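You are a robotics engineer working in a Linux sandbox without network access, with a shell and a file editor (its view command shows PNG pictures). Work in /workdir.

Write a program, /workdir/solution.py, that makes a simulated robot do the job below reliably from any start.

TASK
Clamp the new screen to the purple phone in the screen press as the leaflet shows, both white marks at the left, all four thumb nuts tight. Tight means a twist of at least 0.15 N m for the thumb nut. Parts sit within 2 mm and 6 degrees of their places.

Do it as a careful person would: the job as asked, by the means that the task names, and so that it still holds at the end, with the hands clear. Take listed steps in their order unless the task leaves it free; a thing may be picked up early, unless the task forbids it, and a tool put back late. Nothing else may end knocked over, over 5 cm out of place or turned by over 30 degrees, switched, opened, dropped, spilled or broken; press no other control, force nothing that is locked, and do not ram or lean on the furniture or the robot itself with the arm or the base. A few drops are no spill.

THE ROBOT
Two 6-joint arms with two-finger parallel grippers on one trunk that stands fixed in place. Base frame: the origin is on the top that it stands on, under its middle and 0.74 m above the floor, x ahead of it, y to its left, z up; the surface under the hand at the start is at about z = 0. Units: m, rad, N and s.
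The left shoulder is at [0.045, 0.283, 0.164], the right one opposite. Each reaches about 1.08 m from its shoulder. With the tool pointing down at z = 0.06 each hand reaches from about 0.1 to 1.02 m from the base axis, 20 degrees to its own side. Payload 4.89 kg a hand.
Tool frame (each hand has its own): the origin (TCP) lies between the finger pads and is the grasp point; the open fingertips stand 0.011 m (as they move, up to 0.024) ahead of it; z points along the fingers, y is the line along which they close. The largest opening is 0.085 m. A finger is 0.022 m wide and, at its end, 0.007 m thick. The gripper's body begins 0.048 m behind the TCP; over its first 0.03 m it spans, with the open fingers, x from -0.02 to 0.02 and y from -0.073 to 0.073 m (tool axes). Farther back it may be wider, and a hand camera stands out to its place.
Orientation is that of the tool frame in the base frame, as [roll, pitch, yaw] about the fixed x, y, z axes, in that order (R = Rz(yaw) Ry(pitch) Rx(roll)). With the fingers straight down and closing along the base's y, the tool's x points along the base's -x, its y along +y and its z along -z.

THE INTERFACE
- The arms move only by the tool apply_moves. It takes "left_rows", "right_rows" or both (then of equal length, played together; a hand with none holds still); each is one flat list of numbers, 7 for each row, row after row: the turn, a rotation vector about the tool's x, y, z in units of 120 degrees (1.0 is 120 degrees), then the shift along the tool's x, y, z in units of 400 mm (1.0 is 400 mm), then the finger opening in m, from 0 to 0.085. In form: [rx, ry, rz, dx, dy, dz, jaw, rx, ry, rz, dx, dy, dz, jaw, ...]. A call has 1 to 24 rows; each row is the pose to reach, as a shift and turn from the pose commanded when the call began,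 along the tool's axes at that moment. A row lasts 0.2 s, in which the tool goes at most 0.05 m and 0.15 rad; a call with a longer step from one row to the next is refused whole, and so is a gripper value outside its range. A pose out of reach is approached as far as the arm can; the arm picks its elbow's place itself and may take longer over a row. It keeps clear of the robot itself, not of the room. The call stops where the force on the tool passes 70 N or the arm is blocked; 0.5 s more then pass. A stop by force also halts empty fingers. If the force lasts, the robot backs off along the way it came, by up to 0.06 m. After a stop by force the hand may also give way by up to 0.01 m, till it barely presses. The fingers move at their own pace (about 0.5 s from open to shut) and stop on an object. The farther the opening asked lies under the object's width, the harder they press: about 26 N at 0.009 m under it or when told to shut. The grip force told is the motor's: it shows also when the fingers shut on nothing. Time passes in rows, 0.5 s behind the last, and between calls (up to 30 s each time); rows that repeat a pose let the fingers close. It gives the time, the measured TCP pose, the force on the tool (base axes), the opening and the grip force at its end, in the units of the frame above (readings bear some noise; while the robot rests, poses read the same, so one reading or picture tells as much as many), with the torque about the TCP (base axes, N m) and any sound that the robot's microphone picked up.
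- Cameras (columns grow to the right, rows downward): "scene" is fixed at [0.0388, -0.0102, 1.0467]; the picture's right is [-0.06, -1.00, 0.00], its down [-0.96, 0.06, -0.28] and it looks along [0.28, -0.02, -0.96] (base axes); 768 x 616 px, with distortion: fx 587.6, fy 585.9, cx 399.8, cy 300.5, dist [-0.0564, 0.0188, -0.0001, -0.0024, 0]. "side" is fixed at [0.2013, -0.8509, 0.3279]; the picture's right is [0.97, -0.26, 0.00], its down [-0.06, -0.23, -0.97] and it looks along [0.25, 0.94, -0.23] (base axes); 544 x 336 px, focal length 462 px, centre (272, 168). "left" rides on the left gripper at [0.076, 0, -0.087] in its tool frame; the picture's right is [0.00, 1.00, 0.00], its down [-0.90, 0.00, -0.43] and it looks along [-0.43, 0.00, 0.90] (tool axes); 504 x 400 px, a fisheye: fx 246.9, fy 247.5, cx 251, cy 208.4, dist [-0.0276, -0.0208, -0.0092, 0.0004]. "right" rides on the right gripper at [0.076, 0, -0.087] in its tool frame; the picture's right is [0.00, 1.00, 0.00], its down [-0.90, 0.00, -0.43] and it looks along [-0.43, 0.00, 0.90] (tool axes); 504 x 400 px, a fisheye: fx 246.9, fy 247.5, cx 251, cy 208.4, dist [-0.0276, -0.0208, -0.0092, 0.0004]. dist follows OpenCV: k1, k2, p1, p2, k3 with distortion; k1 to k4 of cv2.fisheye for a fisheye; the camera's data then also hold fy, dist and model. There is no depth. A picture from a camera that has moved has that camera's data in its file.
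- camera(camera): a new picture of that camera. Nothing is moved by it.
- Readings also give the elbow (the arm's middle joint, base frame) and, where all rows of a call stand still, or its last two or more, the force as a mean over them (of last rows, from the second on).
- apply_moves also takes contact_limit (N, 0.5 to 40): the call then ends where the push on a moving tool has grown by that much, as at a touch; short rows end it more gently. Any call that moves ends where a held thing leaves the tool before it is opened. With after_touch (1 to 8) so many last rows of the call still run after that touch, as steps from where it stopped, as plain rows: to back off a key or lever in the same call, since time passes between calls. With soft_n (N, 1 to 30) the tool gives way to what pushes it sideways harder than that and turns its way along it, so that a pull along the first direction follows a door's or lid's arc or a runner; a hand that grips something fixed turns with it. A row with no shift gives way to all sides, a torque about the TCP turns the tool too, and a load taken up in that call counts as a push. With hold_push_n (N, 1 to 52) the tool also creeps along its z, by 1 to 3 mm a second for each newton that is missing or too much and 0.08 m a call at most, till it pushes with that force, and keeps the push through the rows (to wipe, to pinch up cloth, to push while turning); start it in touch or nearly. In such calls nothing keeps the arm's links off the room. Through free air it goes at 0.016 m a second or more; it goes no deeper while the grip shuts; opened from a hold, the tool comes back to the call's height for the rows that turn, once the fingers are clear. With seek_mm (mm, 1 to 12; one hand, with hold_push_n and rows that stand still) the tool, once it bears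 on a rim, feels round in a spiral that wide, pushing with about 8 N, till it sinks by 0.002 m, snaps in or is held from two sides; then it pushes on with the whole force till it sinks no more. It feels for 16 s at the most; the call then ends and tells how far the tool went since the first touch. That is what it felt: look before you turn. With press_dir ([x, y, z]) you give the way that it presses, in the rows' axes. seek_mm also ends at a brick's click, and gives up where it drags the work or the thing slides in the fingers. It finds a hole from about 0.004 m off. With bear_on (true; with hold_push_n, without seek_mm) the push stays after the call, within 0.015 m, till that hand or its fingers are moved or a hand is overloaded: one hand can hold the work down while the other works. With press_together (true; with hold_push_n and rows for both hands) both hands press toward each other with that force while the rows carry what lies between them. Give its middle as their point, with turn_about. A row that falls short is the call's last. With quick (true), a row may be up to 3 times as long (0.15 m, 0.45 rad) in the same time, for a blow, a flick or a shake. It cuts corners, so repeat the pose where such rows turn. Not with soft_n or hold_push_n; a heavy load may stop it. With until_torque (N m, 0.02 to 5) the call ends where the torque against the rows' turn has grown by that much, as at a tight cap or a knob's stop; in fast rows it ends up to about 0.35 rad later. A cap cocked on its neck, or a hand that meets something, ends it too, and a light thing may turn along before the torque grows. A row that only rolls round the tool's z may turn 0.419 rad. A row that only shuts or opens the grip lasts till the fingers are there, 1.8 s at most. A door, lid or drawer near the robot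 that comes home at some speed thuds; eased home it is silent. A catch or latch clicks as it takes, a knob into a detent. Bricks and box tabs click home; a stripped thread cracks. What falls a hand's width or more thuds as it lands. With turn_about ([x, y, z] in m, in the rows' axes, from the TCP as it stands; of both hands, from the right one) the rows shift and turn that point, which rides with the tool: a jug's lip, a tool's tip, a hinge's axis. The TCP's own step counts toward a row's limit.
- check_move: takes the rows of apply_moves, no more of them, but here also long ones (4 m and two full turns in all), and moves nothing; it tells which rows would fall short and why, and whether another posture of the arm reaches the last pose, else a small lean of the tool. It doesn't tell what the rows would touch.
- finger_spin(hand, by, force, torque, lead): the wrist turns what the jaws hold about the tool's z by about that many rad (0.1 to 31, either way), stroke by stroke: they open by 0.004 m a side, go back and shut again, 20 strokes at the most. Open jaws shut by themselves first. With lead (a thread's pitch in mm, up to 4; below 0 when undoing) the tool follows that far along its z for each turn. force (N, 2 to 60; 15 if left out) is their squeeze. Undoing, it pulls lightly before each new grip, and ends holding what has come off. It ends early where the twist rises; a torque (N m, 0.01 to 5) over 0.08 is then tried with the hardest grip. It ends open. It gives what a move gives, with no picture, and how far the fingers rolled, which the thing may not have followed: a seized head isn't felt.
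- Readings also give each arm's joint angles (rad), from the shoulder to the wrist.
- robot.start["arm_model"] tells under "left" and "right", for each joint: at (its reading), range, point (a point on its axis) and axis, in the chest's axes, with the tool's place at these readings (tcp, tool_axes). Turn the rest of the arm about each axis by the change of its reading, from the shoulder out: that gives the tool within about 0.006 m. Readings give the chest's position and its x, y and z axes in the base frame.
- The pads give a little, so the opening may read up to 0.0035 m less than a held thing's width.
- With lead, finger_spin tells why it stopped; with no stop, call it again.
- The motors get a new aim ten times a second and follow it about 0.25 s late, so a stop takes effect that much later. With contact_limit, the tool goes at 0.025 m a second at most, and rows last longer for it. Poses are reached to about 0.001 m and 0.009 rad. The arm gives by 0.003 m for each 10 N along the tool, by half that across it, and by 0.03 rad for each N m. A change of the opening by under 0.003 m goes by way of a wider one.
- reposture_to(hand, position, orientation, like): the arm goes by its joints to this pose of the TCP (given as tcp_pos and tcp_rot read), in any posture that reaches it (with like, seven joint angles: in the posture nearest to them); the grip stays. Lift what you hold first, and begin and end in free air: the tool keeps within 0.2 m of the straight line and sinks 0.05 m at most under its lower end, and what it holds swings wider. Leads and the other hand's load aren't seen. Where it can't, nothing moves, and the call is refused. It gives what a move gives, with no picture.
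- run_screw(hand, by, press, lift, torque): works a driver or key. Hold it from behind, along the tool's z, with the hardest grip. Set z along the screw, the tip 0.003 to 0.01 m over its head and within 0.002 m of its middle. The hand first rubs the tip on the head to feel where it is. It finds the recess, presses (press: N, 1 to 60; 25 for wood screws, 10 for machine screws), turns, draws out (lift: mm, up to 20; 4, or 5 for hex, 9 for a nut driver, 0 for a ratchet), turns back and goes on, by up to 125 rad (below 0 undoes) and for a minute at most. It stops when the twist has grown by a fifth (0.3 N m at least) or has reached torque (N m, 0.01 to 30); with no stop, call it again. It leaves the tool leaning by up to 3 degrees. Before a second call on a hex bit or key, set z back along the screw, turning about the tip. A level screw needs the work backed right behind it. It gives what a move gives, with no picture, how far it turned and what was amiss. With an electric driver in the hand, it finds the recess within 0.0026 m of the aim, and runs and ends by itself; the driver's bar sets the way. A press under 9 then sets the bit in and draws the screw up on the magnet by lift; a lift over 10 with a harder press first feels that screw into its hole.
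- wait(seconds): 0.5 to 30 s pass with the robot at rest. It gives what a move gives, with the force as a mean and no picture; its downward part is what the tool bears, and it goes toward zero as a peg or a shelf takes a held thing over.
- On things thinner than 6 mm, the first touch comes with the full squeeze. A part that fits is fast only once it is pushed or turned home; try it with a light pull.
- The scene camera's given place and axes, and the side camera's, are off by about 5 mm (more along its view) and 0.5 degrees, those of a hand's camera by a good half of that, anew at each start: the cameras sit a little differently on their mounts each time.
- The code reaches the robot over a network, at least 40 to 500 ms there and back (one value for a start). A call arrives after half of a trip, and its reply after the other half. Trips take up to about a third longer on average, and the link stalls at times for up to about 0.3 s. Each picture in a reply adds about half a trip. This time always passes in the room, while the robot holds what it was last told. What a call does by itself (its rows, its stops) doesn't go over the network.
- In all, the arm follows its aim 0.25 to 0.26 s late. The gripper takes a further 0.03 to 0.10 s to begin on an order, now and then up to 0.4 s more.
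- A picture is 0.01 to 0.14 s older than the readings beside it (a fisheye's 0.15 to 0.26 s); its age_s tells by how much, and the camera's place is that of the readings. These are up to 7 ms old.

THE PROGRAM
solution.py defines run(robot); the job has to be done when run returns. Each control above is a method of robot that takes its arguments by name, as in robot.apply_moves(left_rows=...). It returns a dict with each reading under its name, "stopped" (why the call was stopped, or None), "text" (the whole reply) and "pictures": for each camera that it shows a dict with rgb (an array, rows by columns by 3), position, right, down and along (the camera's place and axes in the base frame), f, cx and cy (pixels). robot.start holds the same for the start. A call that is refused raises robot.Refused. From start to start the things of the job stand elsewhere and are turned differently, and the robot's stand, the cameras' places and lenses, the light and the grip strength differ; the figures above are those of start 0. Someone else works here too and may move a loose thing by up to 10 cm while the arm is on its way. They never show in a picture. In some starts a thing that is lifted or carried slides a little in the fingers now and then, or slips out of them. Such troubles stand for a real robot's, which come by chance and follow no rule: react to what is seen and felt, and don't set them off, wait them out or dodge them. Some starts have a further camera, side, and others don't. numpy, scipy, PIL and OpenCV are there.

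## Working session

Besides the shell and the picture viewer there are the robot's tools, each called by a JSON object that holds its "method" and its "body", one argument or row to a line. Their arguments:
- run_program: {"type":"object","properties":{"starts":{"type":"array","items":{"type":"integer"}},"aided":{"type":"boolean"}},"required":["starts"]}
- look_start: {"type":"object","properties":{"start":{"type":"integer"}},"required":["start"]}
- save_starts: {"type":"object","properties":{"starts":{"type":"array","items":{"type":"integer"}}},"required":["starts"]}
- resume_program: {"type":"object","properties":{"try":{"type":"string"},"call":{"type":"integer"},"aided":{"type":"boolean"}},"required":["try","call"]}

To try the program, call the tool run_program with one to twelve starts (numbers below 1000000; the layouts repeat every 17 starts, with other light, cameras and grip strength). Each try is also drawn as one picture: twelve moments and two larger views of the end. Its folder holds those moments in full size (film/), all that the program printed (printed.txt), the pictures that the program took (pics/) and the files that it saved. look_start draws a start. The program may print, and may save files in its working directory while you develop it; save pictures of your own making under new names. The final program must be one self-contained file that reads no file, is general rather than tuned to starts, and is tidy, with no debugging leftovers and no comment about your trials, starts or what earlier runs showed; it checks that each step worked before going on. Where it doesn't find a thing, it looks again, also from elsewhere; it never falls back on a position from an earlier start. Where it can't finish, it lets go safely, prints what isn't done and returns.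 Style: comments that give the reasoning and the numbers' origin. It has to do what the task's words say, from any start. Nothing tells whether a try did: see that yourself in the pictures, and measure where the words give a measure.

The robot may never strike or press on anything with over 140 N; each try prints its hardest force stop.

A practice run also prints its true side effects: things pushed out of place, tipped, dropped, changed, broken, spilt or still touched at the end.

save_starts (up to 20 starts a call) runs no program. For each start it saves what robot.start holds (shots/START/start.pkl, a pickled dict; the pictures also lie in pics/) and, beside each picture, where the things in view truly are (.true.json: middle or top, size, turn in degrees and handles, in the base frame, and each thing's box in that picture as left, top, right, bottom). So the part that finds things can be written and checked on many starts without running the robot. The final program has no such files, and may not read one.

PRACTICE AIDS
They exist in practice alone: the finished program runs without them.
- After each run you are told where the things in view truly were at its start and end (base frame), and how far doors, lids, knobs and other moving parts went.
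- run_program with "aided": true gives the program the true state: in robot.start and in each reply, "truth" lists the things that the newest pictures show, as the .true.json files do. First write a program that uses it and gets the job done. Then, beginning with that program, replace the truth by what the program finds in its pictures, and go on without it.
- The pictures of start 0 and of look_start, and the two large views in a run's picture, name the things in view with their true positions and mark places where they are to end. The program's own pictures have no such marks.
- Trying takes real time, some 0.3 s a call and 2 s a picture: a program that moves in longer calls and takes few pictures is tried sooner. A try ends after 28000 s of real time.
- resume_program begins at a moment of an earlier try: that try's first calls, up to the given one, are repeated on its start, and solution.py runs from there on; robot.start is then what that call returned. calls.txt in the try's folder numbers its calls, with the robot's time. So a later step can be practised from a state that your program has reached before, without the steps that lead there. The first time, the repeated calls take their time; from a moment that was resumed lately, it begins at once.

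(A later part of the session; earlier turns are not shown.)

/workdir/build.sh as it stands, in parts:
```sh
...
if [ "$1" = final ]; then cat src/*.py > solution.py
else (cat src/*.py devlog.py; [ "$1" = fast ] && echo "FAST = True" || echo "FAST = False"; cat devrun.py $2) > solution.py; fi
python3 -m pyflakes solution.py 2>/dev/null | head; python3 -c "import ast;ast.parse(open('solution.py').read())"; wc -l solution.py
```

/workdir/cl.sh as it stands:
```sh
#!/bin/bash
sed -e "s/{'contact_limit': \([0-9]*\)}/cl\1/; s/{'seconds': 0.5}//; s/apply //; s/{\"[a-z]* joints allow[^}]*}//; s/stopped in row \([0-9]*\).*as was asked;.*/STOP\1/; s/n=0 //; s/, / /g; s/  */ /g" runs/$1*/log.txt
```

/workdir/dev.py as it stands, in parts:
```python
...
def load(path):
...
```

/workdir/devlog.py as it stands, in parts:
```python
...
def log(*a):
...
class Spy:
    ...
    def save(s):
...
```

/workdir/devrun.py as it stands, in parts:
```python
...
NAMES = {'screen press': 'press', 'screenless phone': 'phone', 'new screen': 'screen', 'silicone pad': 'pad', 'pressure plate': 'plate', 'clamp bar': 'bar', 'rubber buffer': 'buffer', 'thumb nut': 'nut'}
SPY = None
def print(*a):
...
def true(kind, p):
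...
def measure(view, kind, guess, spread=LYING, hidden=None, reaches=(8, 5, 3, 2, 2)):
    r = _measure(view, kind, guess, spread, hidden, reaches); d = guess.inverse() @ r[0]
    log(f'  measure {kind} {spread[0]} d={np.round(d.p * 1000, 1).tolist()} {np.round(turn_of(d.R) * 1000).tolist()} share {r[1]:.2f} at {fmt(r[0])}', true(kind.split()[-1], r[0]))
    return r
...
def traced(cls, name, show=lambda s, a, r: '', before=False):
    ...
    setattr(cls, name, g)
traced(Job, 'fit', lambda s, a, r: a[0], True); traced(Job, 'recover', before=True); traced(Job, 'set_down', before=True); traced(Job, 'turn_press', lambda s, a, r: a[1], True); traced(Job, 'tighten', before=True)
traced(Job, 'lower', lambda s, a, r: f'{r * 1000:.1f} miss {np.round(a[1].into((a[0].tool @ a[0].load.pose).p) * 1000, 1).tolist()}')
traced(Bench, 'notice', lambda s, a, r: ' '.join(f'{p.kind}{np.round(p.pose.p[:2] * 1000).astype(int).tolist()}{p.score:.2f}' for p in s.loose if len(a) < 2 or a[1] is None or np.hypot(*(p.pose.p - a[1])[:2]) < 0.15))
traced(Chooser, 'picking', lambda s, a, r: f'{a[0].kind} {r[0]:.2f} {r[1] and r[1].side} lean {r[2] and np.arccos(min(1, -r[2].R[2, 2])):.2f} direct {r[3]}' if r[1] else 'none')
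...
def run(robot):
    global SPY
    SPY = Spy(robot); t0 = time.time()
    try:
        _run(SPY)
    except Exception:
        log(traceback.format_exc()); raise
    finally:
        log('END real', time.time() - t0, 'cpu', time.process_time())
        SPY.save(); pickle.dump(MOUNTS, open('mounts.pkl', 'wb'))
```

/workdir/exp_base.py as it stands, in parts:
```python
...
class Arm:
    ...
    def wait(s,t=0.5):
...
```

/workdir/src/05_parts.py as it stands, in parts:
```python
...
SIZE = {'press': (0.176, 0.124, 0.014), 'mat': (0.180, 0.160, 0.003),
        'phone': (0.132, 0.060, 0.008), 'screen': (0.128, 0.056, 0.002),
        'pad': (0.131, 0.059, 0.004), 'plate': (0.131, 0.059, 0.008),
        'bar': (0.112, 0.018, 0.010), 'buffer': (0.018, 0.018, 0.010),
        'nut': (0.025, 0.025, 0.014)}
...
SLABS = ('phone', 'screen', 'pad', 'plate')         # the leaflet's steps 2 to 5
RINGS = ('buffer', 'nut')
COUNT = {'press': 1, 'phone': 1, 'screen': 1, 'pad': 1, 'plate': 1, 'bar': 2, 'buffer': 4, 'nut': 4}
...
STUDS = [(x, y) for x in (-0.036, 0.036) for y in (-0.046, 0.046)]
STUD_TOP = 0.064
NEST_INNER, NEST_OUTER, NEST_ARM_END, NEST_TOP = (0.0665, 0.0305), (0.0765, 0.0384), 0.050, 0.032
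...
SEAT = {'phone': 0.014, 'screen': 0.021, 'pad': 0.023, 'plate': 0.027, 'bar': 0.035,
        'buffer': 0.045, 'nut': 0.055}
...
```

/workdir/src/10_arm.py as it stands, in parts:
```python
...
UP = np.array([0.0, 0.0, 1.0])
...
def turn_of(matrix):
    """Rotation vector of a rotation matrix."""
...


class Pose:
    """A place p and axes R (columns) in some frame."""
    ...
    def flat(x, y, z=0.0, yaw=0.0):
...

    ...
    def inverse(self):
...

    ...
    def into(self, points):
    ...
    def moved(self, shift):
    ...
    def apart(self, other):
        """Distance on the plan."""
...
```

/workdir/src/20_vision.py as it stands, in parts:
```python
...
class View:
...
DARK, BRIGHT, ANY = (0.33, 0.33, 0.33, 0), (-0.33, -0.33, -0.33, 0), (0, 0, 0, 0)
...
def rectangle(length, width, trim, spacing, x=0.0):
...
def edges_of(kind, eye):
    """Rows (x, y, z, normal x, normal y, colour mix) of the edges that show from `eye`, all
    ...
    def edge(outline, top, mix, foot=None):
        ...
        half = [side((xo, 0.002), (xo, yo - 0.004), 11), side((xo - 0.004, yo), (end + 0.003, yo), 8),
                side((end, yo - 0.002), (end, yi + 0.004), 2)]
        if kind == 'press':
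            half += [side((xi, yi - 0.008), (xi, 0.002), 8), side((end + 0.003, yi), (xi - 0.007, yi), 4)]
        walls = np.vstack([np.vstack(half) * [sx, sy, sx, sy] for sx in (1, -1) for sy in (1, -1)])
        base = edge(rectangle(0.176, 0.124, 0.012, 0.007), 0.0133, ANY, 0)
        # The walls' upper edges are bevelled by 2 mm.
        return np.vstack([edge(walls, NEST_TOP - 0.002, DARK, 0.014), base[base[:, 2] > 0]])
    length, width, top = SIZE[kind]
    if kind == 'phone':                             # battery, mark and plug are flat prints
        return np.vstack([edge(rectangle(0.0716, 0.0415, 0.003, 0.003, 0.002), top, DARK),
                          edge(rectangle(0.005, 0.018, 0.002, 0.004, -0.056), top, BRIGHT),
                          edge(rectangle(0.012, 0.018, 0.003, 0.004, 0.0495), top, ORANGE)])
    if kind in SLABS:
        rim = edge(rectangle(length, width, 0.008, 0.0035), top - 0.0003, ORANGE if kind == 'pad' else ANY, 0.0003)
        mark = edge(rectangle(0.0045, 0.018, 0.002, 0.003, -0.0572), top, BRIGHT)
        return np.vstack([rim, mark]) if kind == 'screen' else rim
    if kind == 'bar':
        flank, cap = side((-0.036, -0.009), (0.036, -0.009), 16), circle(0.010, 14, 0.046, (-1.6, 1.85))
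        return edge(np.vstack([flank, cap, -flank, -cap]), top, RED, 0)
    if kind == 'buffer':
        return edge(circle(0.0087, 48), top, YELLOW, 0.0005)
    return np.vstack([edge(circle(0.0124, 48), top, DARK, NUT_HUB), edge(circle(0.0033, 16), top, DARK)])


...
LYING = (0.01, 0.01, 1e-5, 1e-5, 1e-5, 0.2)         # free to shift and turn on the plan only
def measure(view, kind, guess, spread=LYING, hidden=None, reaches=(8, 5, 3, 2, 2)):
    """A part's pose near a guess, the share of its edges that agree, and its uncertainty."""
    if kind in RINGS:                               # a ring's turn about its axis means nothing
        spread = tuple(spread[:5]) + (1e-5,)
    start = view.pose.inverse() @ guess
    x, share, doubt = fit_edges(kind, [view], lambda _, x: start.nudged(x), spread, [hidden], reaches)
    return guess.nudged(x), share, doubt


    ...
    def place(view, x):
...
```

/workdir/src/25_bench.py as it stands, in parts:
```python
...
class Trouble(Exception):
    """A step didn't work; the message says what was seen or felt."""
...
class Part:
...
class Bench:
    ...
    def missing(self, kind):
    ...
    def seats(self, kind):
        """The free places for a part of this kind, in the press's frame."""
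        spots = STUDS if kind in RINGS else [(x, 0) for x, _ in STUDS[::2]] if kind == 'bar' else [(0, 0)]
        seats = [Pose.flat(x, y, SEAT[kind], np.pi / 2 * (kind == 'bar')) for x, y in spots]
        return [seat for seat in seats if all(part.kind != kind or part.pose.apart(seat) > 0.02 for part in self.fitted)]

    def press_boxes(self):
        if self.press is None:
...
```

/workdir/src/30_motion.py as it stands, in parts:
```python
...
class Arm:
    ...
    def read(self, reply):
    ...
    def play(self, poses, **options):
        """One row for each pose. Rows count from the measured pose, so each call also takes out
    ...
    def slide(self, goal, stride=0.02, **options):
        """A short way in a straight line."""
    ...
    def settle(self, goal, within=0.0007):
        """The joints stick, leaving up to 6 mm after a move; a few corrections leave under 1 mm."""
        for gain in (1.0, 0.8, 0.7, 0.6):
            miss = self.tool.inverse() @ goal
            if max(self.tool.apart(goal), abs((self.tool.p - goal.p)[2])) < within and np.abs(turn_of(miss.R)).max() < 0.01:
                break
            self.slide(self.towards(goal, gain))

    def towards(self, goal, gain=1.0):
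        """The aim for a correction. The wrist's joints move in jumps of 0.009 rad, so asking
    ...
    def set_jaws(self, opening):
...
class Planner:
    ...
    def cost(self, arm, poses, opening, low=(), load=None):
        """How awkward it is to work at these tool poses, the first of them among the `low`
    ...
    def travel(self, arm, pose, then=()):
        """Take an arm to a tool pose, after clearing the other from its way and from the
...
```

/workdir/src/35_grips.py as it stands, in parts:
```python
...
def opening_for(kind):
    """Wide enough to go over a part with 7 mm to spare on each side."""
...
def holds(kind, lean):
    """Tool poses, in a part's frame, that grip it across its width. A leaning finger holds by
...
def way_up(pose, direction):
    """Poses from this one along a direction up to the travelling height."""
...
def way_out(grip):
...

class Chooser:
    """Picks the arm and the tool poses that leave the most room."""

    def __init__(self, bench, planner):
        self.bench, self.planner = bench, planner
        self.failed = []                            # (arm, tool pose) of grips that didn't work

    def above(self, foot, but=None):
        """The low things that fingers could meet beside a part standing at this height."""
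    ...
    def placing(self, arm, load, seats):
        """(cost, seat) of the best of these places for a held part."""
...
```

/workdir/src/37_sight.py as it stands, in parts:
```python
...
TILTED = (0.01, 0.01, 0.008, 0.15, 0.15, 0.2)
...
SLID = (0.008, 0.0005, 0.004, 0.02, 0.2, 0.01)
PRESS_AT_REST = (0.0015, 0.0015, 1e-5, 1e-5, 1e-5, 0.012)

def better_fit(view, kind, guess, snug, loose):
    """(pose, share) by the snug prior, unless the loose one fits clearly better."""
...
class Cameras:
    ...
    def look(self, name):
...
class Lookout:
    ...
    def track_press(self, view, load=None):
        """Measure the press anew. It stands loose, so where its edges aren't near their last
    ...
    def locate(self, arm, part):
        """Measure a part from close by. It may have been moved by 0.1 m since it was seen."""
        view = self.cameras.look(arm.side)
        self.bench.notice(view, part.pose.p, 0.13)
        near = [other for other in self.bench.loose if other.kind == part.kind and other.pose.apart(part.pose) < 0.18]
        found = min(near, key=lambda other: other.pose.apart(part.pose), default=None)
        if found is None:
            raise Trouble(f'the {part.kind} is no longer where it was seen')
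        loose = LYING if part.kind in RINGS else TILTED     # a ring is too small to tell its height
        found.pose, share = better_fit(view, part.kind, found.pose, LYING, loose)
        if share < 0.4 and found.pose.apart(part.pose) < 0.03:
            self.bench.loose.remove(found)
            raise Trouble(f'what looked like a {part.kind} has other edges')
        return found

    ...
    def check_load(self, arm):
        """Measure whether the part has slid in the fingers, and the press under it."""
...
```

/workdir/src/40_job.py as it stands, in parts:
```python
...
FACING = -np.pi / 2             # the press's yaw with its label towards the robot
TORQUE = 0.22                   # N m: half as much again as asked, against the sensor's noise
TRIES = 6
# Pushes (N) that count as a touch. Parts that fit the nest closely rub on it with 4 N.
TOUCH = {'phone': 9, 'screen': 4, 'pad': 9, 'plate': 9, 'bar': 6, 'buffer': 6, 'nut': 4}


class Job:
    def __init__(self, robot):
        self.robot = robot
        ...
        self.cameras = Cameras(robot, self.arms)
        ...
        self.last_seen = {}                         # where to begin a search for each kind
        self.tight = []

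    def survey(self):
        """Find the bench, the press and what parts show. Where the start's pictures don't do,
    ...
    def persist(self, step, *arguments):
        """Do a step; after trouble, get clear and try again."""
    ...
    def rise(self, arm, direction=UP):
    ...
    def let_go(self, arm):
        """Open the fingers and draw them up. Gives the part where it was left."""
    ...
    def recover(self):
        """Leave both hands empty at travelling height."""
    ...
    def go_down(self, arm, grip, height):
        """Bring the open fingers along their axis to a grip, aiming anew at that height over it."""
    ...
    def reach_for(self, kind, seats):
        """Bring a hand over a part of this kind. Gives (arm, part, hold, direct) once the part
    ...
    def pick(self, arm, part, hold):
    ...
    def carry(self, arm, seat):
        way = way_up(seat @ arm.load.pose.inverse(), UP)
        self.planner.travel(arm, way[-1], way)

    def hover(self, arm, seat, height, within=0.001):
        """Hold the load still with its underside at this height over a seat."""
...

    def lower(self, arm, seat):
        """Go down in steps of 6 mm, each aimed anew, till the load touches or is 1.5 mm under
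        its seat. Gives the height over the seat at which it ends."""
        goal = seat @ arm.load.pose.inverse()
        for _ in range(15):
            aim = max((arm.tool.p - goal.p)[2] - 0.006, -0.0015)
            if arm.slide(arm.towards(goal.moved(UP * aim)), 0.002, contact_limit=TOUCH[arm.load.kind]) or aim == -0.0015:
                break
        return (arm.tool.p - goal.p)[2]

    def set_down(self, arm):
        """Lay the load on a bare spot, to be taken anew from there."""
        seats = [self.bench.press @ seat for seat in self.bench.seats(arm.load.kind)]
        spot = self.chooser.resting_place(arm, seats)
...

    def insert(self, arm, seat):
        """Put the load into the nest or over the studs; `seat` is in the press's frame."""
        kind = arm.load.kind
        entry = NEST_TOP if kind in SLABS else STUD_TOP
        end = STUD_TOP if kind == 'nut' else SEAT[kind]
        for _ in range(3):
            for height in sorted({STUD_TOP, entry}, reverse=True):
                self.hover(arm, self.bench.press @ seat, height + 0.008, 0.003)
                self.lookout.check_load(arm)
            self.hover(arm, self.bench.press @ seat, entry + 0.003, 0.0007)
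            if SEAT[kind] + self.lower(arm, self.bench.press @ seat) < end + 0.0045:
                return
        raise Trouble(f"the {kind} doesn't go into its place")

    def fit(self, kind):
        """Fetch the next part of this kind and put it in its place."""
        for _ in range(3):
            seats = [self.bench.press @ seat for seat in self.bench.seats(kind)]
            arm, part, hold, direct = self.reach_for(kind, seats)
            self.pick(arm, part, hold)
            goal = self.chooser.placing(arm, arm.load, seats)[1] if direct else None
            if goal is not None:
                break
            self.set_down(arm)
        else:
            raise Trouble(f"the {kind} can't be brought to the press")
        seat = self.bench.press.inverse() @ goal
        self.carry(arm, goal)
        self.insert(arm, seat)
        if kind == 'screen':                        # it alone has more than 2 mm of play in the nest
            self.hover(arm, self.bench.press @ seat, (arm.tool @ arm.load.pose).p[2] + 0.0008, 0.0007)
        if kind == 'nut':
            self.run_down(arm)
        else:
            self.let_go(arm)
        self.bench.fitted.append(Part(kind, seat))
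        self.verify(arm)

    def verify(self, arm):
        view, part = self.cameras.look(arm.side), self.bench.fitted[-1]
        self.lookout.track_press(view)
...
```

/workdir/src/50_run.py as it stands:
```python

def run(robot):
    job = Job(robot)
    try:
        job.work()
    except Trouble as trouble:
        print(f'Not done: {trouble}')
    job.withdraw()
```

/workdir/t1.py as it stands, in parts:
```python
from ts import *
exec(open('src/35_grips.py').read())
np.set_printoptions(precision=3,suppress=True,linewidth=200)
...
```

View /workdir/tmp/a.png

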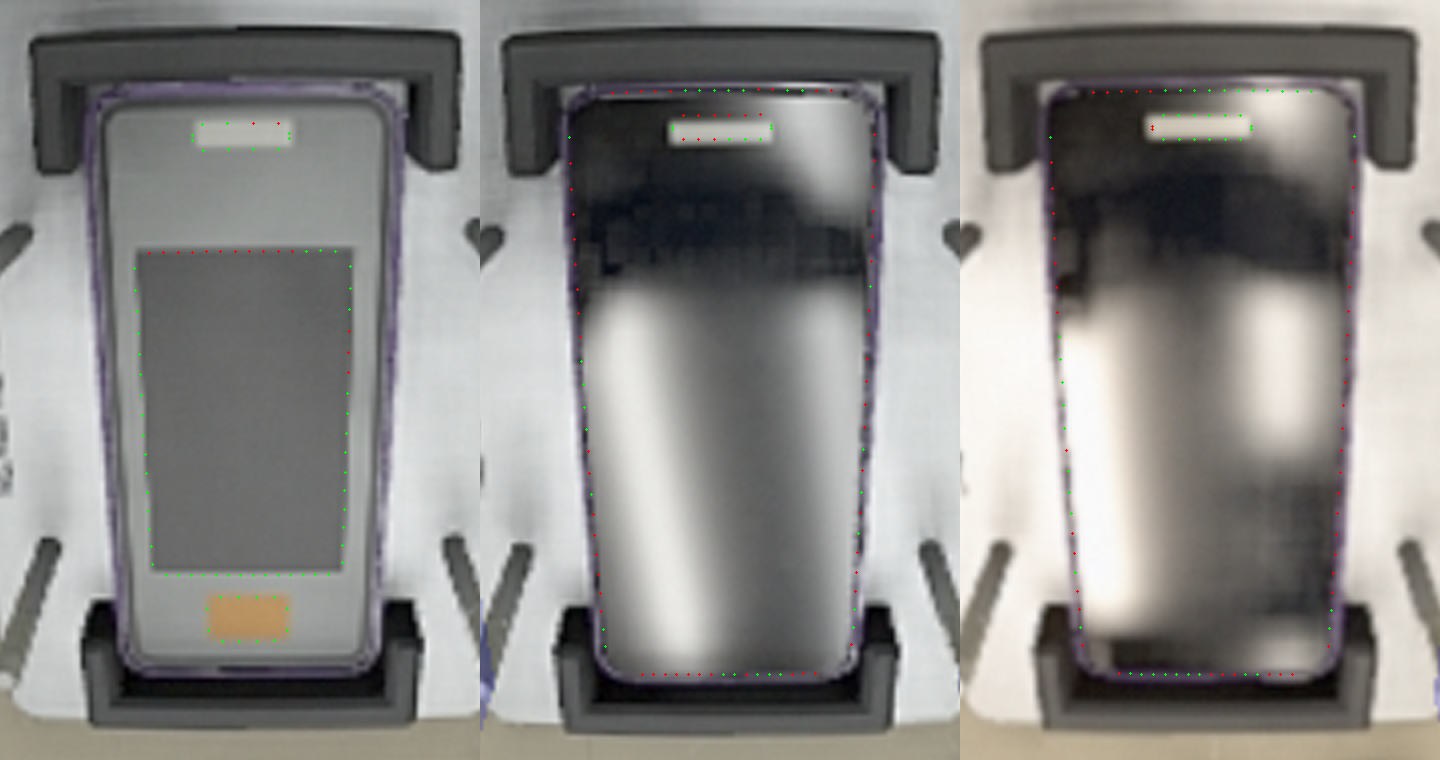

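```bash
cd /workdir
python3 - <<'EOF'
def sub(path, old, new):
    s = open(path).read(); assert s.count(old) == 1, (path, old, s.count(old)); open(path, 'w').write(s.replace(old, new))
V, M, S, J, B = 'src/20_vision.py', 'src/30_motion.py', 'src/37_sight.py', 'src/40_job.py', 'src/25_bench.py'
sub(V, """    if kind in RINGS:                               # a ring's turn about its axis means nothing
        spread = tuple(spread[:5]) + (1e-5,)
""", """    if kind in RINGS:                               # too small to tell its tilt; its turn means nothing
        spread = tuple(spread[:3]) + (1e-5,) * 3
""")
sub(V, """    length, width, top = SIZE[kind]
    if kind == 'phone':""", """    if kind == 'screen mark':
        return edge(rectangle(0.0045, 0.018, 0.002, 0.002, -0.0572), SIZE['screen'][2], BRIGHT)
    length, width, top = SIZE[kind]
    if kind == 'phone':""")
sub(V, """        mark = edge(rectangle(0.0045, 0.018, 0.002, 0.003, -0.0572), top, BRIGHT)
        return np.vstack([rim, mark]) if kind == 'screen' else rim
""", """        return np.vstack([rim, edges_of('screen mark', eye)]) if kind == 'screen' else rim
""")
sub(M, """        for gain in (1.0, 0.8, 0.7, 0.6):
            miss = self.tool.inverse() @ goal
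            if max(self.tool.apart(goal), abs((self.tool.p - goal.p)[2])) < within and np.abs(turn_of(miss.R)).max() < 0.01:
                break
""", """        for gain in (1.0, 0.8, 0.7, 0.6) + (0.8, 0.6) * 3 * (within < 0.0006):
            level = abs((self.tool.p - goal.p)[2]) < max(within, 0.001)
            if level and self.tool.apart(goal) < within and np.abs(turn_of(self.tool.R.T @ goal.R)).max() < 0.01:
                break
""")
sub(S, """        loose = LYING if part.kind in RINGS else TILTED     # a ring is too small to tell its height
        found.pose, share = better_fit(view, part.kind, found.pose, LYING, loose)
""", """        if part.kind in RINGS:
            found.pose, share, _ = measure(view, part.kind, found.pose)
        else:                                       # after a fall it may lean on something
            found.pose, share = better_fit(view, part.kind, found.pose, LYING, TILTED)
""")
sub(B, """        spots = STUDS if kind in RINGS else [(x, 0) for x, _ in STUDS[::2]] if kind == 'bar' else [(0, 0)]
        seats = [Pose.flat(x, y, SEAT[kind], np.pi / 2 * (kind == 'bar')) for x, y in spots]
""", """        spots = STUDS if kind in RINGS else [(x, 0) for x, _ in STUDS[::2]] if kind == 'bar' else [(0, 0)]
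        if kind == 'screen':                        # the recess of the phone as that lies
            spots = [self.fitted[0].pose.p[:2]]
        seats = [Pose.flat(x, y, SEAT[kind], np.pi / 2 * (kind == 'bar')) for x, y in spots]
""")
s = open(J).read()
a, b = s.index("    def lower(self, arm, seat):"), s.index("    def set_down(self, arm):")
s = s[:a] + '''    def lower(self, arm, seat):
        """Go down till the load touches or is 1.5 mm under its seat, giving way to what pushes
        it sideways. Gives the height over the seat at which it ends."""
        goal = seat @ arm.load.pose.inverse()
        arm.slide(arm.towards(goal.moved(-0.0015 * UP)), 0.001, soft_n=1.5, contact_limit=TOUCH[arm.load.kind])
        return (arm.tool.p - goal.p)[2]

    def feel(self, arm, seat):
        """Let the load, which rests on a rim or a stud's end, feel round for its way in."""
        arm.play([arm.tool] * 3, hold_push_n=10, seek_mm=4, press_dir=(-arm.tool.R[2]).tolist())
        return ((arm.tool @ arm.load.pose).p - seat.p)[2]

''' + s[b:]
a = s.index("    def insert(self, arm, seat):")
s = s[:a] + '''    def insert(self, arm, seat):
        """Put the load into the nest or over the studs; `seat` is in the press's frame."""
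        kind = arm.load.kind
        entry, home = NEST_TOP if kind in SLABS else STUD_TOP, HOME.get(kind, 0.002)
        for _ in range(3):
            for height in sorted({STUD_TOP, entry}, reverse=True):
                self.hover(arm, self.bench.press @ seat, height + 0.008, 0.003)
                self.lookout.check_load(arm)
            goal = self.bench.press @ seat
            self.hover(arm, goal, entry + 0.003, 0.0007)
            if self.lower(arm, goal) < home or kind != 'screen' and self.feel(arm, goal) < home:
                return
        raise Trouble(f"the {kind} doesn't go into its place")

    def fit(self, kind):
        """Fetch the next part of this kind and put it in its place."""
        for _ in range(3):
            seats = [self.bench.press @ seat for seat in self.bench.seats(kind)]
            arm, part, hold, direct = self.reach_for(kind, seats)
            self.pick(arm, part, hold)
            goal = self.chooser.placing(arm, arm.load, seats)[1] if direct else None
            if goal is not None:
                break
            self.set_down(arm)
        else:
            raise Trouble(f"the {kind} can't be brought to the press")
        seat = self.bench.press.inverse() @ goal
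        self.carry(arm, goal)
        self.insert(arm, seat)
        if kind == 'screen':                        # nothing guides it, and its recess leaves 0.7 mm
            self.hover(arm, self.bench.press @ seat, (arm.tool @ arm.load.pose).p[2] + 0.0008, 0.0004)
        if kind == 'nut':
            self.run_down(arm)
        else:
            self.let_go(arm)
        self.bench.fitted.append(Part(kind, seat))
        self.lookout.verify(arm, self.bench.fitted[-1])

    # ---- the nuts ----
    def spin(self, arm, angle, torque):
        """Turn the nut between the fingers clockwise by this angle, or till it takes this twist.
        Gives how far the fingers went, and whether the twist was reached."""
        arm.load, arm.opening, total = None, opening_for('nut'), 0.0
        for _ in range(3):                          # a call lasts for about three turns
            reply = arm.read(self.robot.finger_spin(hand=arm.side, by=angle - total, torque=torque, lead=PITCH))
            total, why = total + reply['fingers rolled'], reply['stopped']
            if why or total > angle - 1:
                break
        if why and 'twist' not in why and 'too hard' not in why:
            raise Trouble(f'turning a nut was stopped ({why})')
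        return total, bool(why)

    def run_down(self, arm):
        """Spin a nut down to just over its buffer. Tightened alone, it would lever the bar's
        other end up so far that no nut could be started there."""
        _, resisted = self.spin(arm, RUN_DOWN, TWISTS[0])
        self.rise(arm)

    def tighten(self, seat, torque):
        """Twist a nut to the torque. Gives the angle that this took."""
        while self.bench.missing('nut'):
            self.fit('nut')
        options = [(arm, hold) for arm in self.arms if arm.calibrated for hold in holds('nut', 0.0)]
        arm, hold = min(options, key=lambda option: self.planner.cost(
            option[0], way_out(self.bench.press @ seat @ option[1]), opening_for('nut')))
        arm.opening = opening_for('nut')
        way = way_out(self.bench.press @ seat @ hold)
        self.planner.travel(arm, way[-1], way + all_round(way[0]))
        self.lookout.verify(arm, min((part for part in self.bench.fitted if part.kind == 'nut'),
                                     key=lambda part: part.pose.apart(seat)))
        self.go_down(arm, self.bench.press @ seat.moved(0.0005 * UP) @ hold, 0.016)
        angle, resisted = self.spin(arm, 18, torque)
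        self.rise(arm)
        if not resisted:
            raise Trouble('a nut turns without getting tight')
        return angle

    def tighten_all(self):
        """Crosswise and by stages, so that the screen is pressed evenly. Tightening one nut
        eases others, so the rounds go on till none of them turns any more."""
        seats = [Pose.flat(*STUDS[k], SEAT['nut']) for k in (0, 3, 1, 2)]
        for torque in TWISTS + TWISTS[-1:] * 3:
            angles = [self.persist(self.tighten, seat, torque) for seat in seats]
            if torque == TWISTS[-1] and max(angles) < FAST_ANGLE:
                self.tight = True
                return
        raise Trouble('the nuts keep turning')

    def withdraw(self):
        """End with both hands empty and well over the bench. A part that can't be taken to a
        bare spot is set down straight below."""
        try:
            if self.lookout:
                self.recover()
        except (Trouble, self.robot.Refused) as trouble:
            print(f'Trouble: {trouble}')
        for arm in self.arms:
            held, arm.load = arm.load, None
            if held:
                arm.slide(Pose(arm.tool.p * [1, 1, 0], arm.tool.R), 0.005, contact_limit=4)
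                arm.set_jaws(opening_for(held.kind))
            self.rise(arm)
            if arm.tool.p[2] < 0.2:
                arm.slide(arm.tool.moved(0.06 * UP), contact_limit=10)

    def undone(self):
        left = [f'fit the {kind} ({self.bench.missing(kind) if self.bench else COUNT[kind]} to go)'
                for kind in ORDER if not self.bench or self.bench.missing(kind)]
        return left + ['tighten the nuts'] * (not self.tight)

    def work(self):
        self.survey()
        self.persist(self.face_press)
        for kind in ORDER:
            while self.bench.missing(kind):
                self.persist(self.fit, kind)
        self.tighten_all()
'''
s = s.replace("""TORQUE = 0.22                   # N m: half as much again as asked, against the sensor's noise
""", """ORDER = SLABS + ('bar',) + RINGS
PITCH = 1.0                     # mm, of the 6 mm studs
RUN_DOWN = 26.0                 # rad: 4.1 mm of the 5.4 mm from a thread's start to the buffer
TWISTS = (0.07, 0.14, 0.22)     # N m; the last is half as much again as asked, against noise
FAST_ANGLE = 0.8                # rad: the fingers give this much on a nut that doesn't turn
""").replace("""'buffer': 6, 'nut': 4}
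""", """'buffer': 6, 'nut': 4}
# Heights over the seat that count as home where that is more than 2 mm. The fingertips meet
# the phone before the screen does; a nut drops 3.5 mm over the stud's end before its thread bites.
HOME = {'screen': 0.005, 'nut': 0.0078}
""").replace("self.tight = []", "self.tight = False").replace("""        way = way_up(seat @ arm.load.pose.inverse(), UP)
        self.planner.travel(arm, way[-1], way)
""", """        way = way_up(seat @ arm.load.pose.inverse(), UP)
        self.planner.travel(arm, way[-1], way + all_round(way[0]) * (arm.load.kind == 'nut'))
""")
open(J, 'w').write(s)
sub('src/35_grips.py', """class Chooser:""", """def all_round(pose):
    \"\"\"A tool pose at other turns about its own axis, as when it spins a nut.\"\"\"
    return [pose @ Pose.flat(0, 0, 0, angle) for angle in (-np.pi / 2, np.pi / 2, np.pi)]


class Chooser:""")
open(S, 'a').write('''
    def verify(self, arm, part):
        """See that a part which was felt to go home is there now that the hand has left it."""
        view = self.cameras.look(arm.side)
        self.track_press(view)
        # A seated screen's edges can't be told from the phone's rim, but its mark can.
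        model = 'screen mark' if part.kind == 'screen' else part.kind
        pose, share, _ = measure(view, model, self.bench.press @ part.pose, SEATED, reaches=(5, 3, 2, 2))
        seen = self.bench.press.inverse() @ pose
        if part.kind == 'phone' and share > 0.7 and seen.apart(part.pose) < 0.0015:
            part.pose = Pose.flat(*np.clip(seen.p[:2], -0.0005, 0.0005), SEAT['phone'])
        return seen, share
''')
sub(S, "PRESS_AT_REST = ", "SEATED = (0.002, 0.002, 0.0005, 1e-5, 1e-5, 0.005)\nPRESS_AT_REST = ")
open('src/50_run.py', 'w').write('''

def run(robot):
    job = Job(robot)
    try:
        job.work()
    except (Trouble, robot.Refused) as trouble:
        print(f'Giving up: {trouble}. Not done: {", ".join(job.undone())}.')
    finally:
        job.withdraw()
''')
s = open('devrun.py').read()
s = s.replace("true(kind.split()[-1], r[0]))", "true('screen' if kind == 'screen mark' else kind.split()[-1], r[0]))")
s = s.replace("traced(Bench, 'notice'", """traced(Job, 'feel', lambda s, a, r: f'{r * 1000:.1f} miss {np.round(a[1].into((a[0].tool @ a[0].load.pose).p) * 1000, 1).tolist()}')
traced(Job, 'spin', lambda s, a, r: f'{a[1:]} -> {r[0]:.2f} {r[1]}')
traced(Lookout, 'verify', lambda s, a, r: f'{a[1].kind} {r and np.round((r[0].p - a[1].pose.p) * 1000, 1).tolist()} share {r and r[1]:.2f}')
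traced(Bench, 'notice'""")
s = s.replace("        SPY.save();", """        try:
            robot.wait(seconds=0.5); T = robot.camera(camera='scene').get('truth') or []
            log('FINAL', [(NAMES[t['name']], t['centre'], t['yaw'], t['tilt']) for t in T if t['name'] in NAMES])
        except Exception as e: log('FINAL?', e)
        SPY.save();""")
s = s.replace("traced(Job, 'tighten', before=True)", "traced(Job, 'tighten', lambda s, a, r: f'{a[0].p[:2]} {a[1]}', True)")
open('devrun.py', 'w').write(s)
EOF
./build.sh dev
```

```text
1863 solution.py
```

{"method": "run_program", "body": {
  "starts": [1,2,3,4,7,14],
  "aided": true
}}

```text
start 1: the program ran to its end; ended at 701 s after 320 calls; force stops 0; side effects: none; picture: runs/018_start1/film.png
truly, at the start (base frame, m): screen press middle [0.333, 0.008, 0.032], turned -87.0 degrees; screenless phone middle [0.239, 0.232, 0.016], turned -100.0 degrees; new screen middle [0.332, 0.235, 0.013], turned -90.0 degrees; silicone pad middle [0.238, -0.235, 0.014], turned -90.0 degrees; pressure plate middle [0.33, -0.238, 0.016], turned -93.0 degrees; clamp bar middle [0.121, 0.103, 0.005], turned 119.0 degrees; clamp bar middle [0.092, -0.04, 0.005], turned -169.0 degrees; rubber buffer middle [0.428, 0.141, 0.005], turned 85.0 degrees; rubber buffer middle [0.441, 0.035, 0.005], turned 169.0 degrees; rubber buffer middle [0.416, 0.202, 0.005], turned 154.0 degrees; rubber buffer middle [0.146, 0.02, 0.005], turned 64.0 degrees; thumb nut middle [0.435, -0.073, 0.007], turned -128.0 degrees; thumb nut middle [0.367, -0.126, 0.007], turned 90.0 degrees; thumb nut middle [0.41, -0.235, 0.007], turned 96.0 degrees; thumb nut middle [0.445, -0.138, 0.007], turned 52.0 degrees; lid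 middle [0.622, -0.37, 0.116], turned -94.0 degrees
truly, at the end (base frame, m): screen press middle [0.333, 0.008, 0.032], turned -87.0 degrees; screenless phone middle [0.333, 0.008, 0.018], turned -87.0 degrees; new screen middle [0.333, 0.006, 0.023], turned -87.0 degrees; silicone pad middle [0.322, 0.002, 0.034], turned -86.0 degrees; pressure plate middle [0.33, -0.238, 0.016], turned -93.0 degrees; clamp bar middle [0.121, 0.103, 0.005], turned 119.0 degrees; clamp bar middle [0.092, -0.04, 0.005], turned -169.0 degrees; rubber buffer middle [0.428, 0.141, 0.005], turned 85.0 degrees; rubber buffer middle [0.441, 0.035, 0.005], turned 169.0 degrees; rubber buffer middle [0.416, 0.202, 0.005], turned 154.0 degrees; rubber buffer middle [0.146, 0.02, 0.005], turned 64.0 degrees; thumb nut middle [0.435, -0.073, 0.007], turned -128.0 degrees; thumb nut middle [0.367, -0.126, 0.007], turned 90.0 degrees; thumb nut middle [0.41, -0.235, 0.007], turned 96.0 degrees; thumb nut middle [0.445, -0.138, 0.007], turned 52.0 degrees; spot lamp middle [0.25, -0.462, 0.034], turned -90.0 degrees
Trouble: the pad slipped out of the fingers
Trouble: a pad can't be found
Trouble: a pad can't be found
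Trouble: a pad can't be found
Trouble: a pad can't be found
Trouble: a pad can't be found
Giving up: 6 tries failed. Not done: fit the pad (1 to go), fit the plate (1 to go), fit the bar (2 to go), fit the buffer (4 to go), fit the nut (4 to go), tighten the nuts.

start 2: the program ran to its end; ended at 1814 s after 575 calls; force stops 0; side effects: none; picture: runs/018_start2/film.png
truly, at the start (base frame, m): screen press middle [0.366, -0.036, 0.032], turned -70.0 degrees; screenless phone middle [0.288, 0.185, 0.016], turned -90.0 degrees; new screen middle [0.382, 0.185, 0.013], turned -90.0 degrees; silicone pad middle [0.286, -0.283, 0.014], turned -90.0 degrees; pressure plate middle [0.379, -0.278, 0.016], turned -88.0 degrees; clamp bar middle [0.159, 0.016, 0.005], turned -84.0 degrees; clamp bar middle [0.06, -0.159, 0.005], turned -135.0 degrees; rubber buffer middle [0.217, 0.179, 0.005], turned -109.0 degrees; rubber buffer middle [0.516, 0.099, 0.005], turned -170.0 degrees; rubber buffer middle [0.494, 0.303, 0.005], turned -129.0 degrees; rubber buffer middle [0.496, -0.156, 0.005], turned 54.0 degrees; thumb nut middle [0.492, -0.084, 0.007], turned 54.0 degrees; thumb nut middle [0.505, -0.202, 0.007], turned -122.0 degrees; thumb nut middle [0.511, -0.265, 0.007], turned 16.0 degrees; thumb nut middle [0.529, -0.383, 0.007], turned 8.0 degrees; lid middle [0.671, -0.42, 0.116], turned -94.0 degrees
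truly, at the end (base frame, m): screen press middle [0.359, -0.039, 0.032], turned -72.0 degrees; screenless phone middle [0.359, -0.04, 0.018], turned -72.0 degrees; new screen middle [0.36, -0.04, 0.021], turned -72.0 degrees; silicone pad middle [0.359, -0.04, 0.024], turned -72.0 degrees; pressure plate middle [0.359, -0.039, 0.03], turned -73.0 degrees; clamp bar middle [0.37, -0.074, 0.039], turned -73.0 degrees; clamp bar middle [0.348, -0.006, 0.039], turned -72.0 degrees; rubber buffer middle [0.392, 0.008, 0.049], turned -146.0 degrees; rubber buffer middle [0.304, -0.02, 0.049], turned 154.0 degrees; rubber buffer middle [0.326, -0.088, 0.049], turned 50.0 degrees; thumb nut middle [0.392, 0.009, 0.061], turned -34.0 degrees; thumb nut middle [0.326, -0.088, 0.061], turned 48.0 degrees; thumb nut middle [0.304, -0.02, 0.061], turned 142.0 degrees; thumb nut middle [0.414, -0.059, 0.061], turned -148.0 degrees; wash bottle middle [0.65, 0.449, 0.105], turned -120.0 degrees; leaflet middle [0.652, -0.091, 0.133], turned -90.0 degrees

start 3: the program ran to its end; ended at 1544 s after 550 calls; force stops 0; side effects: none; picture: runs/018_start3/film.png
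truly, at the start (base frame, m): screen press middle [0.365, 0.082, 0.032], turned -90.0 degrees; screenless phone middle [0.288, 0.285, 0.016], turned -90.0 degrees; new screen middle [0.382, 0.285, 0.013], turned -90.0 degrees; silicone pad middle [0.288, -0.185, 0.014], turned -90.0 degrees; pressure plate middle [0.382, -0.185, 0.016], turned -90.0 degrees; clamp bar middle [0.272, 0.412, 0.005], turned -78.0 degrees; clamp bar middle [0.136, 0.194, 0.005], turned -3.0 degrees; rubber buffer middle [0.509, 0.147, 0.005], turned -42.0 degrees; rubber buffer middle [0.488, 0.315, 0.005], turned 56.0 degrees; rubber buffer middle [0.232, 0.141, 0.005], turned 16.0 degrees; rubber buffer middle [0.467, 0.178, 0.005], turned -151.0 degrees; thumb nut middle [0.346, -0.052, 0.007], turned 71.0 degrees; thumb nut middle [0.44, -0.054, 0.007], turned -111.0 degrees; thumb nut middle [0.543, -0.233, 0.007], turned -127.0 degrees; thumb nut middle [0.494, -0.131, 0.007], turned 102.0 degrees; wash bottle middle [0.65, 0.549, 0.105], turned -120.0 degrees
truly, at the end (base frame, m): screen press middle [0.362, 0.08, 0.032], turned -89.0 degrees; screenless phone middle [0.362, 0.08, 0.017], turned -89.0 degrees; new screen middle [0.363, 0.079, 0.021], turned 91.0 degrees; silicone pad middle [0.361, 0.081, 0.024], turned -89.0 degrees; pressure plate middle [0.361, 0.081, 0.03], turned -88.0 degrees; clamp bar middle [0.363, 0.044, 0.039], turned -88.0 degrees; clamp bar middle [0.361, 0.116, 0.039], turned -89.0 degrees; rubber buffer middle [0.41, 0.046, 0.049], turned -44.0 degrees; rubber buffer middle [0.315, 0.115, 0.049], turned 18.0 degrees; rubber buffer middle [0.317, 0.043, 0.049], turned 21.0 degrees; rubber buffer middle [0.407, 0.117, 0.049], turned -136.0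 degrees; thumb nut middle [0.317, 0.043, 0.061], turned -141.0 degrees; thumb nut middle [0.409, 0.045, 0.061], turned -173.0 degrees; thumb nut middle [0.315, 0.115, 0.061], turned 24.0 degrees; thumb nut middle [0.407, 0.117, 0.061], turned 138.0 degrees; wash bottle middle [0.65, 0.549, 0.105], turned -120.0 degrees
Trouble: the pad slipped out of the fingers

start 4: the program ran to its end; ended at 1572 s after 562 calls; force stops 0; side effects: none; picture: runs/018_start4/film.png
truly, at the start (base frame, m): screen press middle [0.421, 0.355, 0.032], turned 170.0 degrees; screenless phone middle [0.288, 0.585, 0.016], turned -90.0 degrees; new screen middle [0.379, 0.586, 0.013], turned -90.0 degrees; silicone pad middle [0.287, 0.115, 0.014], turned -92.0 degrees; pressure plate middle [0.376, 0.116, 0.016], turned -90.0 degrees; clamp bar middle [0.208, 0.296, 0.005], turned -87.0 degrees; clamp bar middle [0.219, 0.179, 0.005], turned 174.0 degrees; rubber buffer middle [0.156, 0.521, 0.005], turned -25.0 degrees; rubber buffer middle [0.11, 0.6, 0.005], turned 177.0 degrees; rubber buffer middle [0.289, 0.49, 0.005], turned 135.0 degrees; rubber buffer middle [0.372, 0.227, 0.005], turned -160.0 degrees; thumb nut middle [0.501, 0.232, 0.007], turned -158.0 degrees; thumb nut middle [0.502, 0.175, 0.007], turned -59.0 degrees; thumb nut middle [0.476, 0.123, 0.007], turned 145.0 degrees; thumb nut middle [0.394, -0.059, 0.007], turned -48.0 degrees; lid middle [0.671, -0.02, 0.116], turned -94.0 degrees
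truly, at the end (base frame, m): screen press middle [0.412, 0.354, 0.032], turned -92.0 degrees; screenless phone middle [0.413, 0.355, 0.018], turned -92.0 degrees; new screen middle [0.413, 0.355, 0.021], turned -92.0 degrees; silicone pad middle [0.413, 0.354, 0.024], turned -92.0 degrees; pressure plate middle [0.412, 0.354, 0.03], turned -92.0 degrees; clamp bar middle [0.413, 0.39, 0.039], turned -92.0 degrees; clamp bar middle [0.411, 0.319, 0.039], turned -92.0 degrees; rubber buffer middle [0.459, 0.388, 0.049], turned 47.0 degrees; rubber buffer middle [0.367, 0.392, 0.049], turned -157.0 degrees; rubber buffer middle [0.365, 0.32, 0.049], turned 164.0 degrees; rubber buffer middle [0.457, 0.317, 0.049], turned -131.0 degrees; thumb nut middle [0.365, 0.32, 0.061], turned 86.0 degrees; thumb nut middle [0.457, 0.317, 0.061], turned -106.0 degrees; thumb nut middle [0.46, 0.389, 0.061], turned 102.0 degrees; thumb nut middle [0.368, 0.392, 0.061], turned -15.0 degrees; lid middle [0.671, -0.02, 0.116], turned -94.0 degrees
Trouble: the fingers shut to 0.0000 m, which is not the width of the nut

start 7: the program ran to its end; ended at 2329 s after 751 calls; force stops 0; side effects: none; picture: runs/018_start7/film.png
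truly, at the start (base frame, m): screen press middle [0.313, 0.382, 0.032], turned -73.0 degrees; screenless phone middle [0.238, 0.585, 0.016], turned -90.0 degrees; new screen middle [0.332, 0.585, 0.013], turned -90.0 degrees; silicone pad middle [0.239, 0.11, 0.014], turned -89.0 degrees; pressure plate middle [0.332, 0.115, 0.016], turned -90.0 degrees; clamp bar middle [0.399, 0.251, 0.005], turned 91.0 degrees; clamp bar middle [0.131, 0.264, 0.005], turned -94.0 degrees; rubber buffer middle [0.163, 0.677, 0.005], turned 55.0 degrees; rubber buffer middle [0.202, 0.719, 0.005], turned 106.0 degrees; rubber buffer middle [0.333, 0.734, 0.005], turned 31.0 degrees; rubber buffer middle [0.125, 0.54, 0.005], turned -145.0 degrees; thumb nut middle [0.435, 0.394, 0.007], turned -22.0 degrees; thumb nut middle [0.442, 0.202, 0.007], turned 15.0 degrees; thumb nut middle [0.54, 0.116, 0.007], turned -156.0 degrees; thumb nut middle [0.411, 0.127, 0.007], turned -82.0 degrees; lid middle [0.621, -0.02, 0.116], turned -94.0 degrees
truly, at the end (base frame, m): screen press middle [0.305, 0.381, 0.032], turned -75.0 degrees; screenless phone middle [0.304, 0.381, 0.017], turned -75.0 degrees; silicone pad middle [0.305, 0.38, 0.024], turned -74.0 degrees; pressure plate middle [0.305, 0.38, 0.03], turned 105.0 degrees; clamp bar middle [0.296, 0.415, 0.039], turned -74.0 degrees; clamp bar middle [0.315, 0.347, 0.039], turned -75.0 degrees; rubber buffer middle [0.358, 0.359, 0.049], turned 48.0 degrees; thumb nut middle [0.251, 0.403, 0.061], turned -11.0 degrees; thumb nut middle [0.27, 0.334, 0.061], turned -33.0 degrees; thumb nut middle [0.339, 0.428, 0.061], turned 109.0 degrees; thumb nut middle [0.358, 0.358, 0.061], turned -178.0 degrees; lid middle [0.621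, -0.02, 0.116], turned -94.0 degrees; takeaway cup middle [0.62, -0.02, 0.056], turned -94.0 degrees; microscope column middle [0.42, -0.18, 0.097], turned -90.0 degrees; column cap middle [0.405, -0.1, 0.007], turned -90.0 degrees; leaflet middle [0.576, 0.412, 0.133], turned -89.0 degrees
Trouble: the phone doesn't go into its place
Trouble: the plate slipped out of the fingers
Trouble: the buffer slipped out of the fingers
Giving up: the nuts keep turning. Not done: tighten the nuts.

start 14: the program ran to its end; ended at 550 s after 233 calls; force stops 0; side effects: none; picture: runs/018_start14/film.png
truly, at the start (base frame, m): screen press middle [0.32, 0.071, 0.032], turned -105.0 degrees; screenless phone middle [0.289, 0.277, 0.016], turned -89.0 degrees; new screen middle [0.382, 0.285, 0.013], turned -90.0 degrees; silicone pad middle [0.288, -0.185, 0.014], turned -90.0 degrees; pressure plate middle [0.382, -0.185, 0.016], turned -90.0 degrees; clamp bar middle [0.162, 0.221, 0.005], turned 162.0 degrees; clamp bar middle [0.123, -0.021, 0.005], turned 136.0 degrees; rubber buffer middle [0.415, 0.203, 0.007], turned -39.0 degrees; rubber buffer middle [0.135, 0.332, 0.005], turned -153.0 degrees; rubber buffer middle [0.164, 0.129, 0.005], turned -18.0 degrees; rubber buffer middle [0.466, 0.153, 0.005], turned -77.0 degrees; thumb nut middle [0.473, 0.016, 0.007], turned 63.0 degrees; thumb nut middle [0.42, -0.062, 0.007], turned 21.0 degrees; thumb nut middle [0.484, -0.062, 0.007], turned -67.0 degrees; thumb nut middle [0.484, -0.187, 0.007], turned 84.0 degrees; lid middle [0.671, -0.32, 0.116], turned -94.0 degrees
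truly, at the end (base frame, m): screen press middle [0.32, 0.07, 0.032], turned -105.0 degrees; screenless phone middle [0.322, 0.092, 0.029], turned -113.0 degrees; new screen middle [0.382, 0.285, 0.013], turned -90.0 degrees; silicone pad middle [0.288, -0.185, 0.014], turned -90.0 degrees; pressure plate middle [0.382, -0.185, 0.016], turned -90.0 degrees; clamp bar middle [0.162, 0.221, 0.005], turned 162.0 degrees; clamp bar middle [0.123, -0.021, 0.005], turned 136.0 degrees; rubber buffer middle [0.415, 0.203, 0.007], turned -39.0 degrees; rubber buffer middle [0.135, 0.332, 0.005], turned -153.0 degrees; rubber buffer middle [0.164, 0.129, 0.005], turned -18.0 degrees; rubber buffer middle [0.466, 0.153, 0.005], turned -77.0 degrees; thumb nut middle [0.473, 0.016, 0.007], turned 63.0 degrees; thumb nut middle [0.42, -0.062, 0.007], turned 21.0 degrees; thumb nut middle [0.484, -0.062, 0.007], turned -67.0 degrees; thumb nut middle [0.484, -0.187, 0.007], turned 84.0 degrees; lid middle [0.671, -0.32, 0.116], turned -94.0 degrees
Trouble: the phone slipped out of the fingers
Trouble: a phone can't be found
Trouble: a phone can't be found
Trouble: a phone can't be found
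Trouble: a phone can't be found
Trouble: a phone can't be found
Giving up: 6 tries failed. Not done: fit the phone (1 to go), fit the screen (1 to go), fit the pad (1 to go), fit the plate (1 to go), fit the bar (2 to go), fit the buffer (4 to go), fit the nut (4 to go), tighten the nuts.
```

```bash
cd /workdir; cat > sm.sh <<'EOF'
#!/bin/bash
# one-line-per-part summary of a run
./cl.sh $1 | grep "^== fit\|^== set\|^== turn\|lower (\|feel (\|PRINT\|verify (\|spin (\|^END\|Error\|REFUSED" | sed -e 's/ ([0-9.]*s)//; s/ miss \[\([^ ]*\) \([^ ]*\) [^]]*\]/(\1,\2)/; s/ share / s/; s/== fit /\n/; s/verify [a-z]* /v/; s/spin (\([0-9.]*\) \([0-9.]*\)) -> /@\2:/; s/ True/T/; s/ False/F/; s/PRINT Trouble:/!!/; s/lower /L/; s/feel /F/; s/END real \([0-9]*\).*/\nEND \1/' | tr -d '\r' | awk 'BEGIN{ORS=""} /^$/{print "\n"; next} {print $0}'; echo
EOF
chmod +x sm.sh; for s in 2 3 4 7; do echo "--- $s"; ./sm.sh 018_start$s/ | cut -c1-1200; done
```

```text
--- 2

--- 3

--- 4

--- 7
sed: can't read runs/018_start2/*/log.txt: No such file or directory
sed: can't read runs/018_start3/*/log.txt: No such file or directory
sed: can't read runs/018_start4/*/log.txt: No such file or directory
sed: can't read runs/018_start7/*/log.txt: No such file or directory
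```

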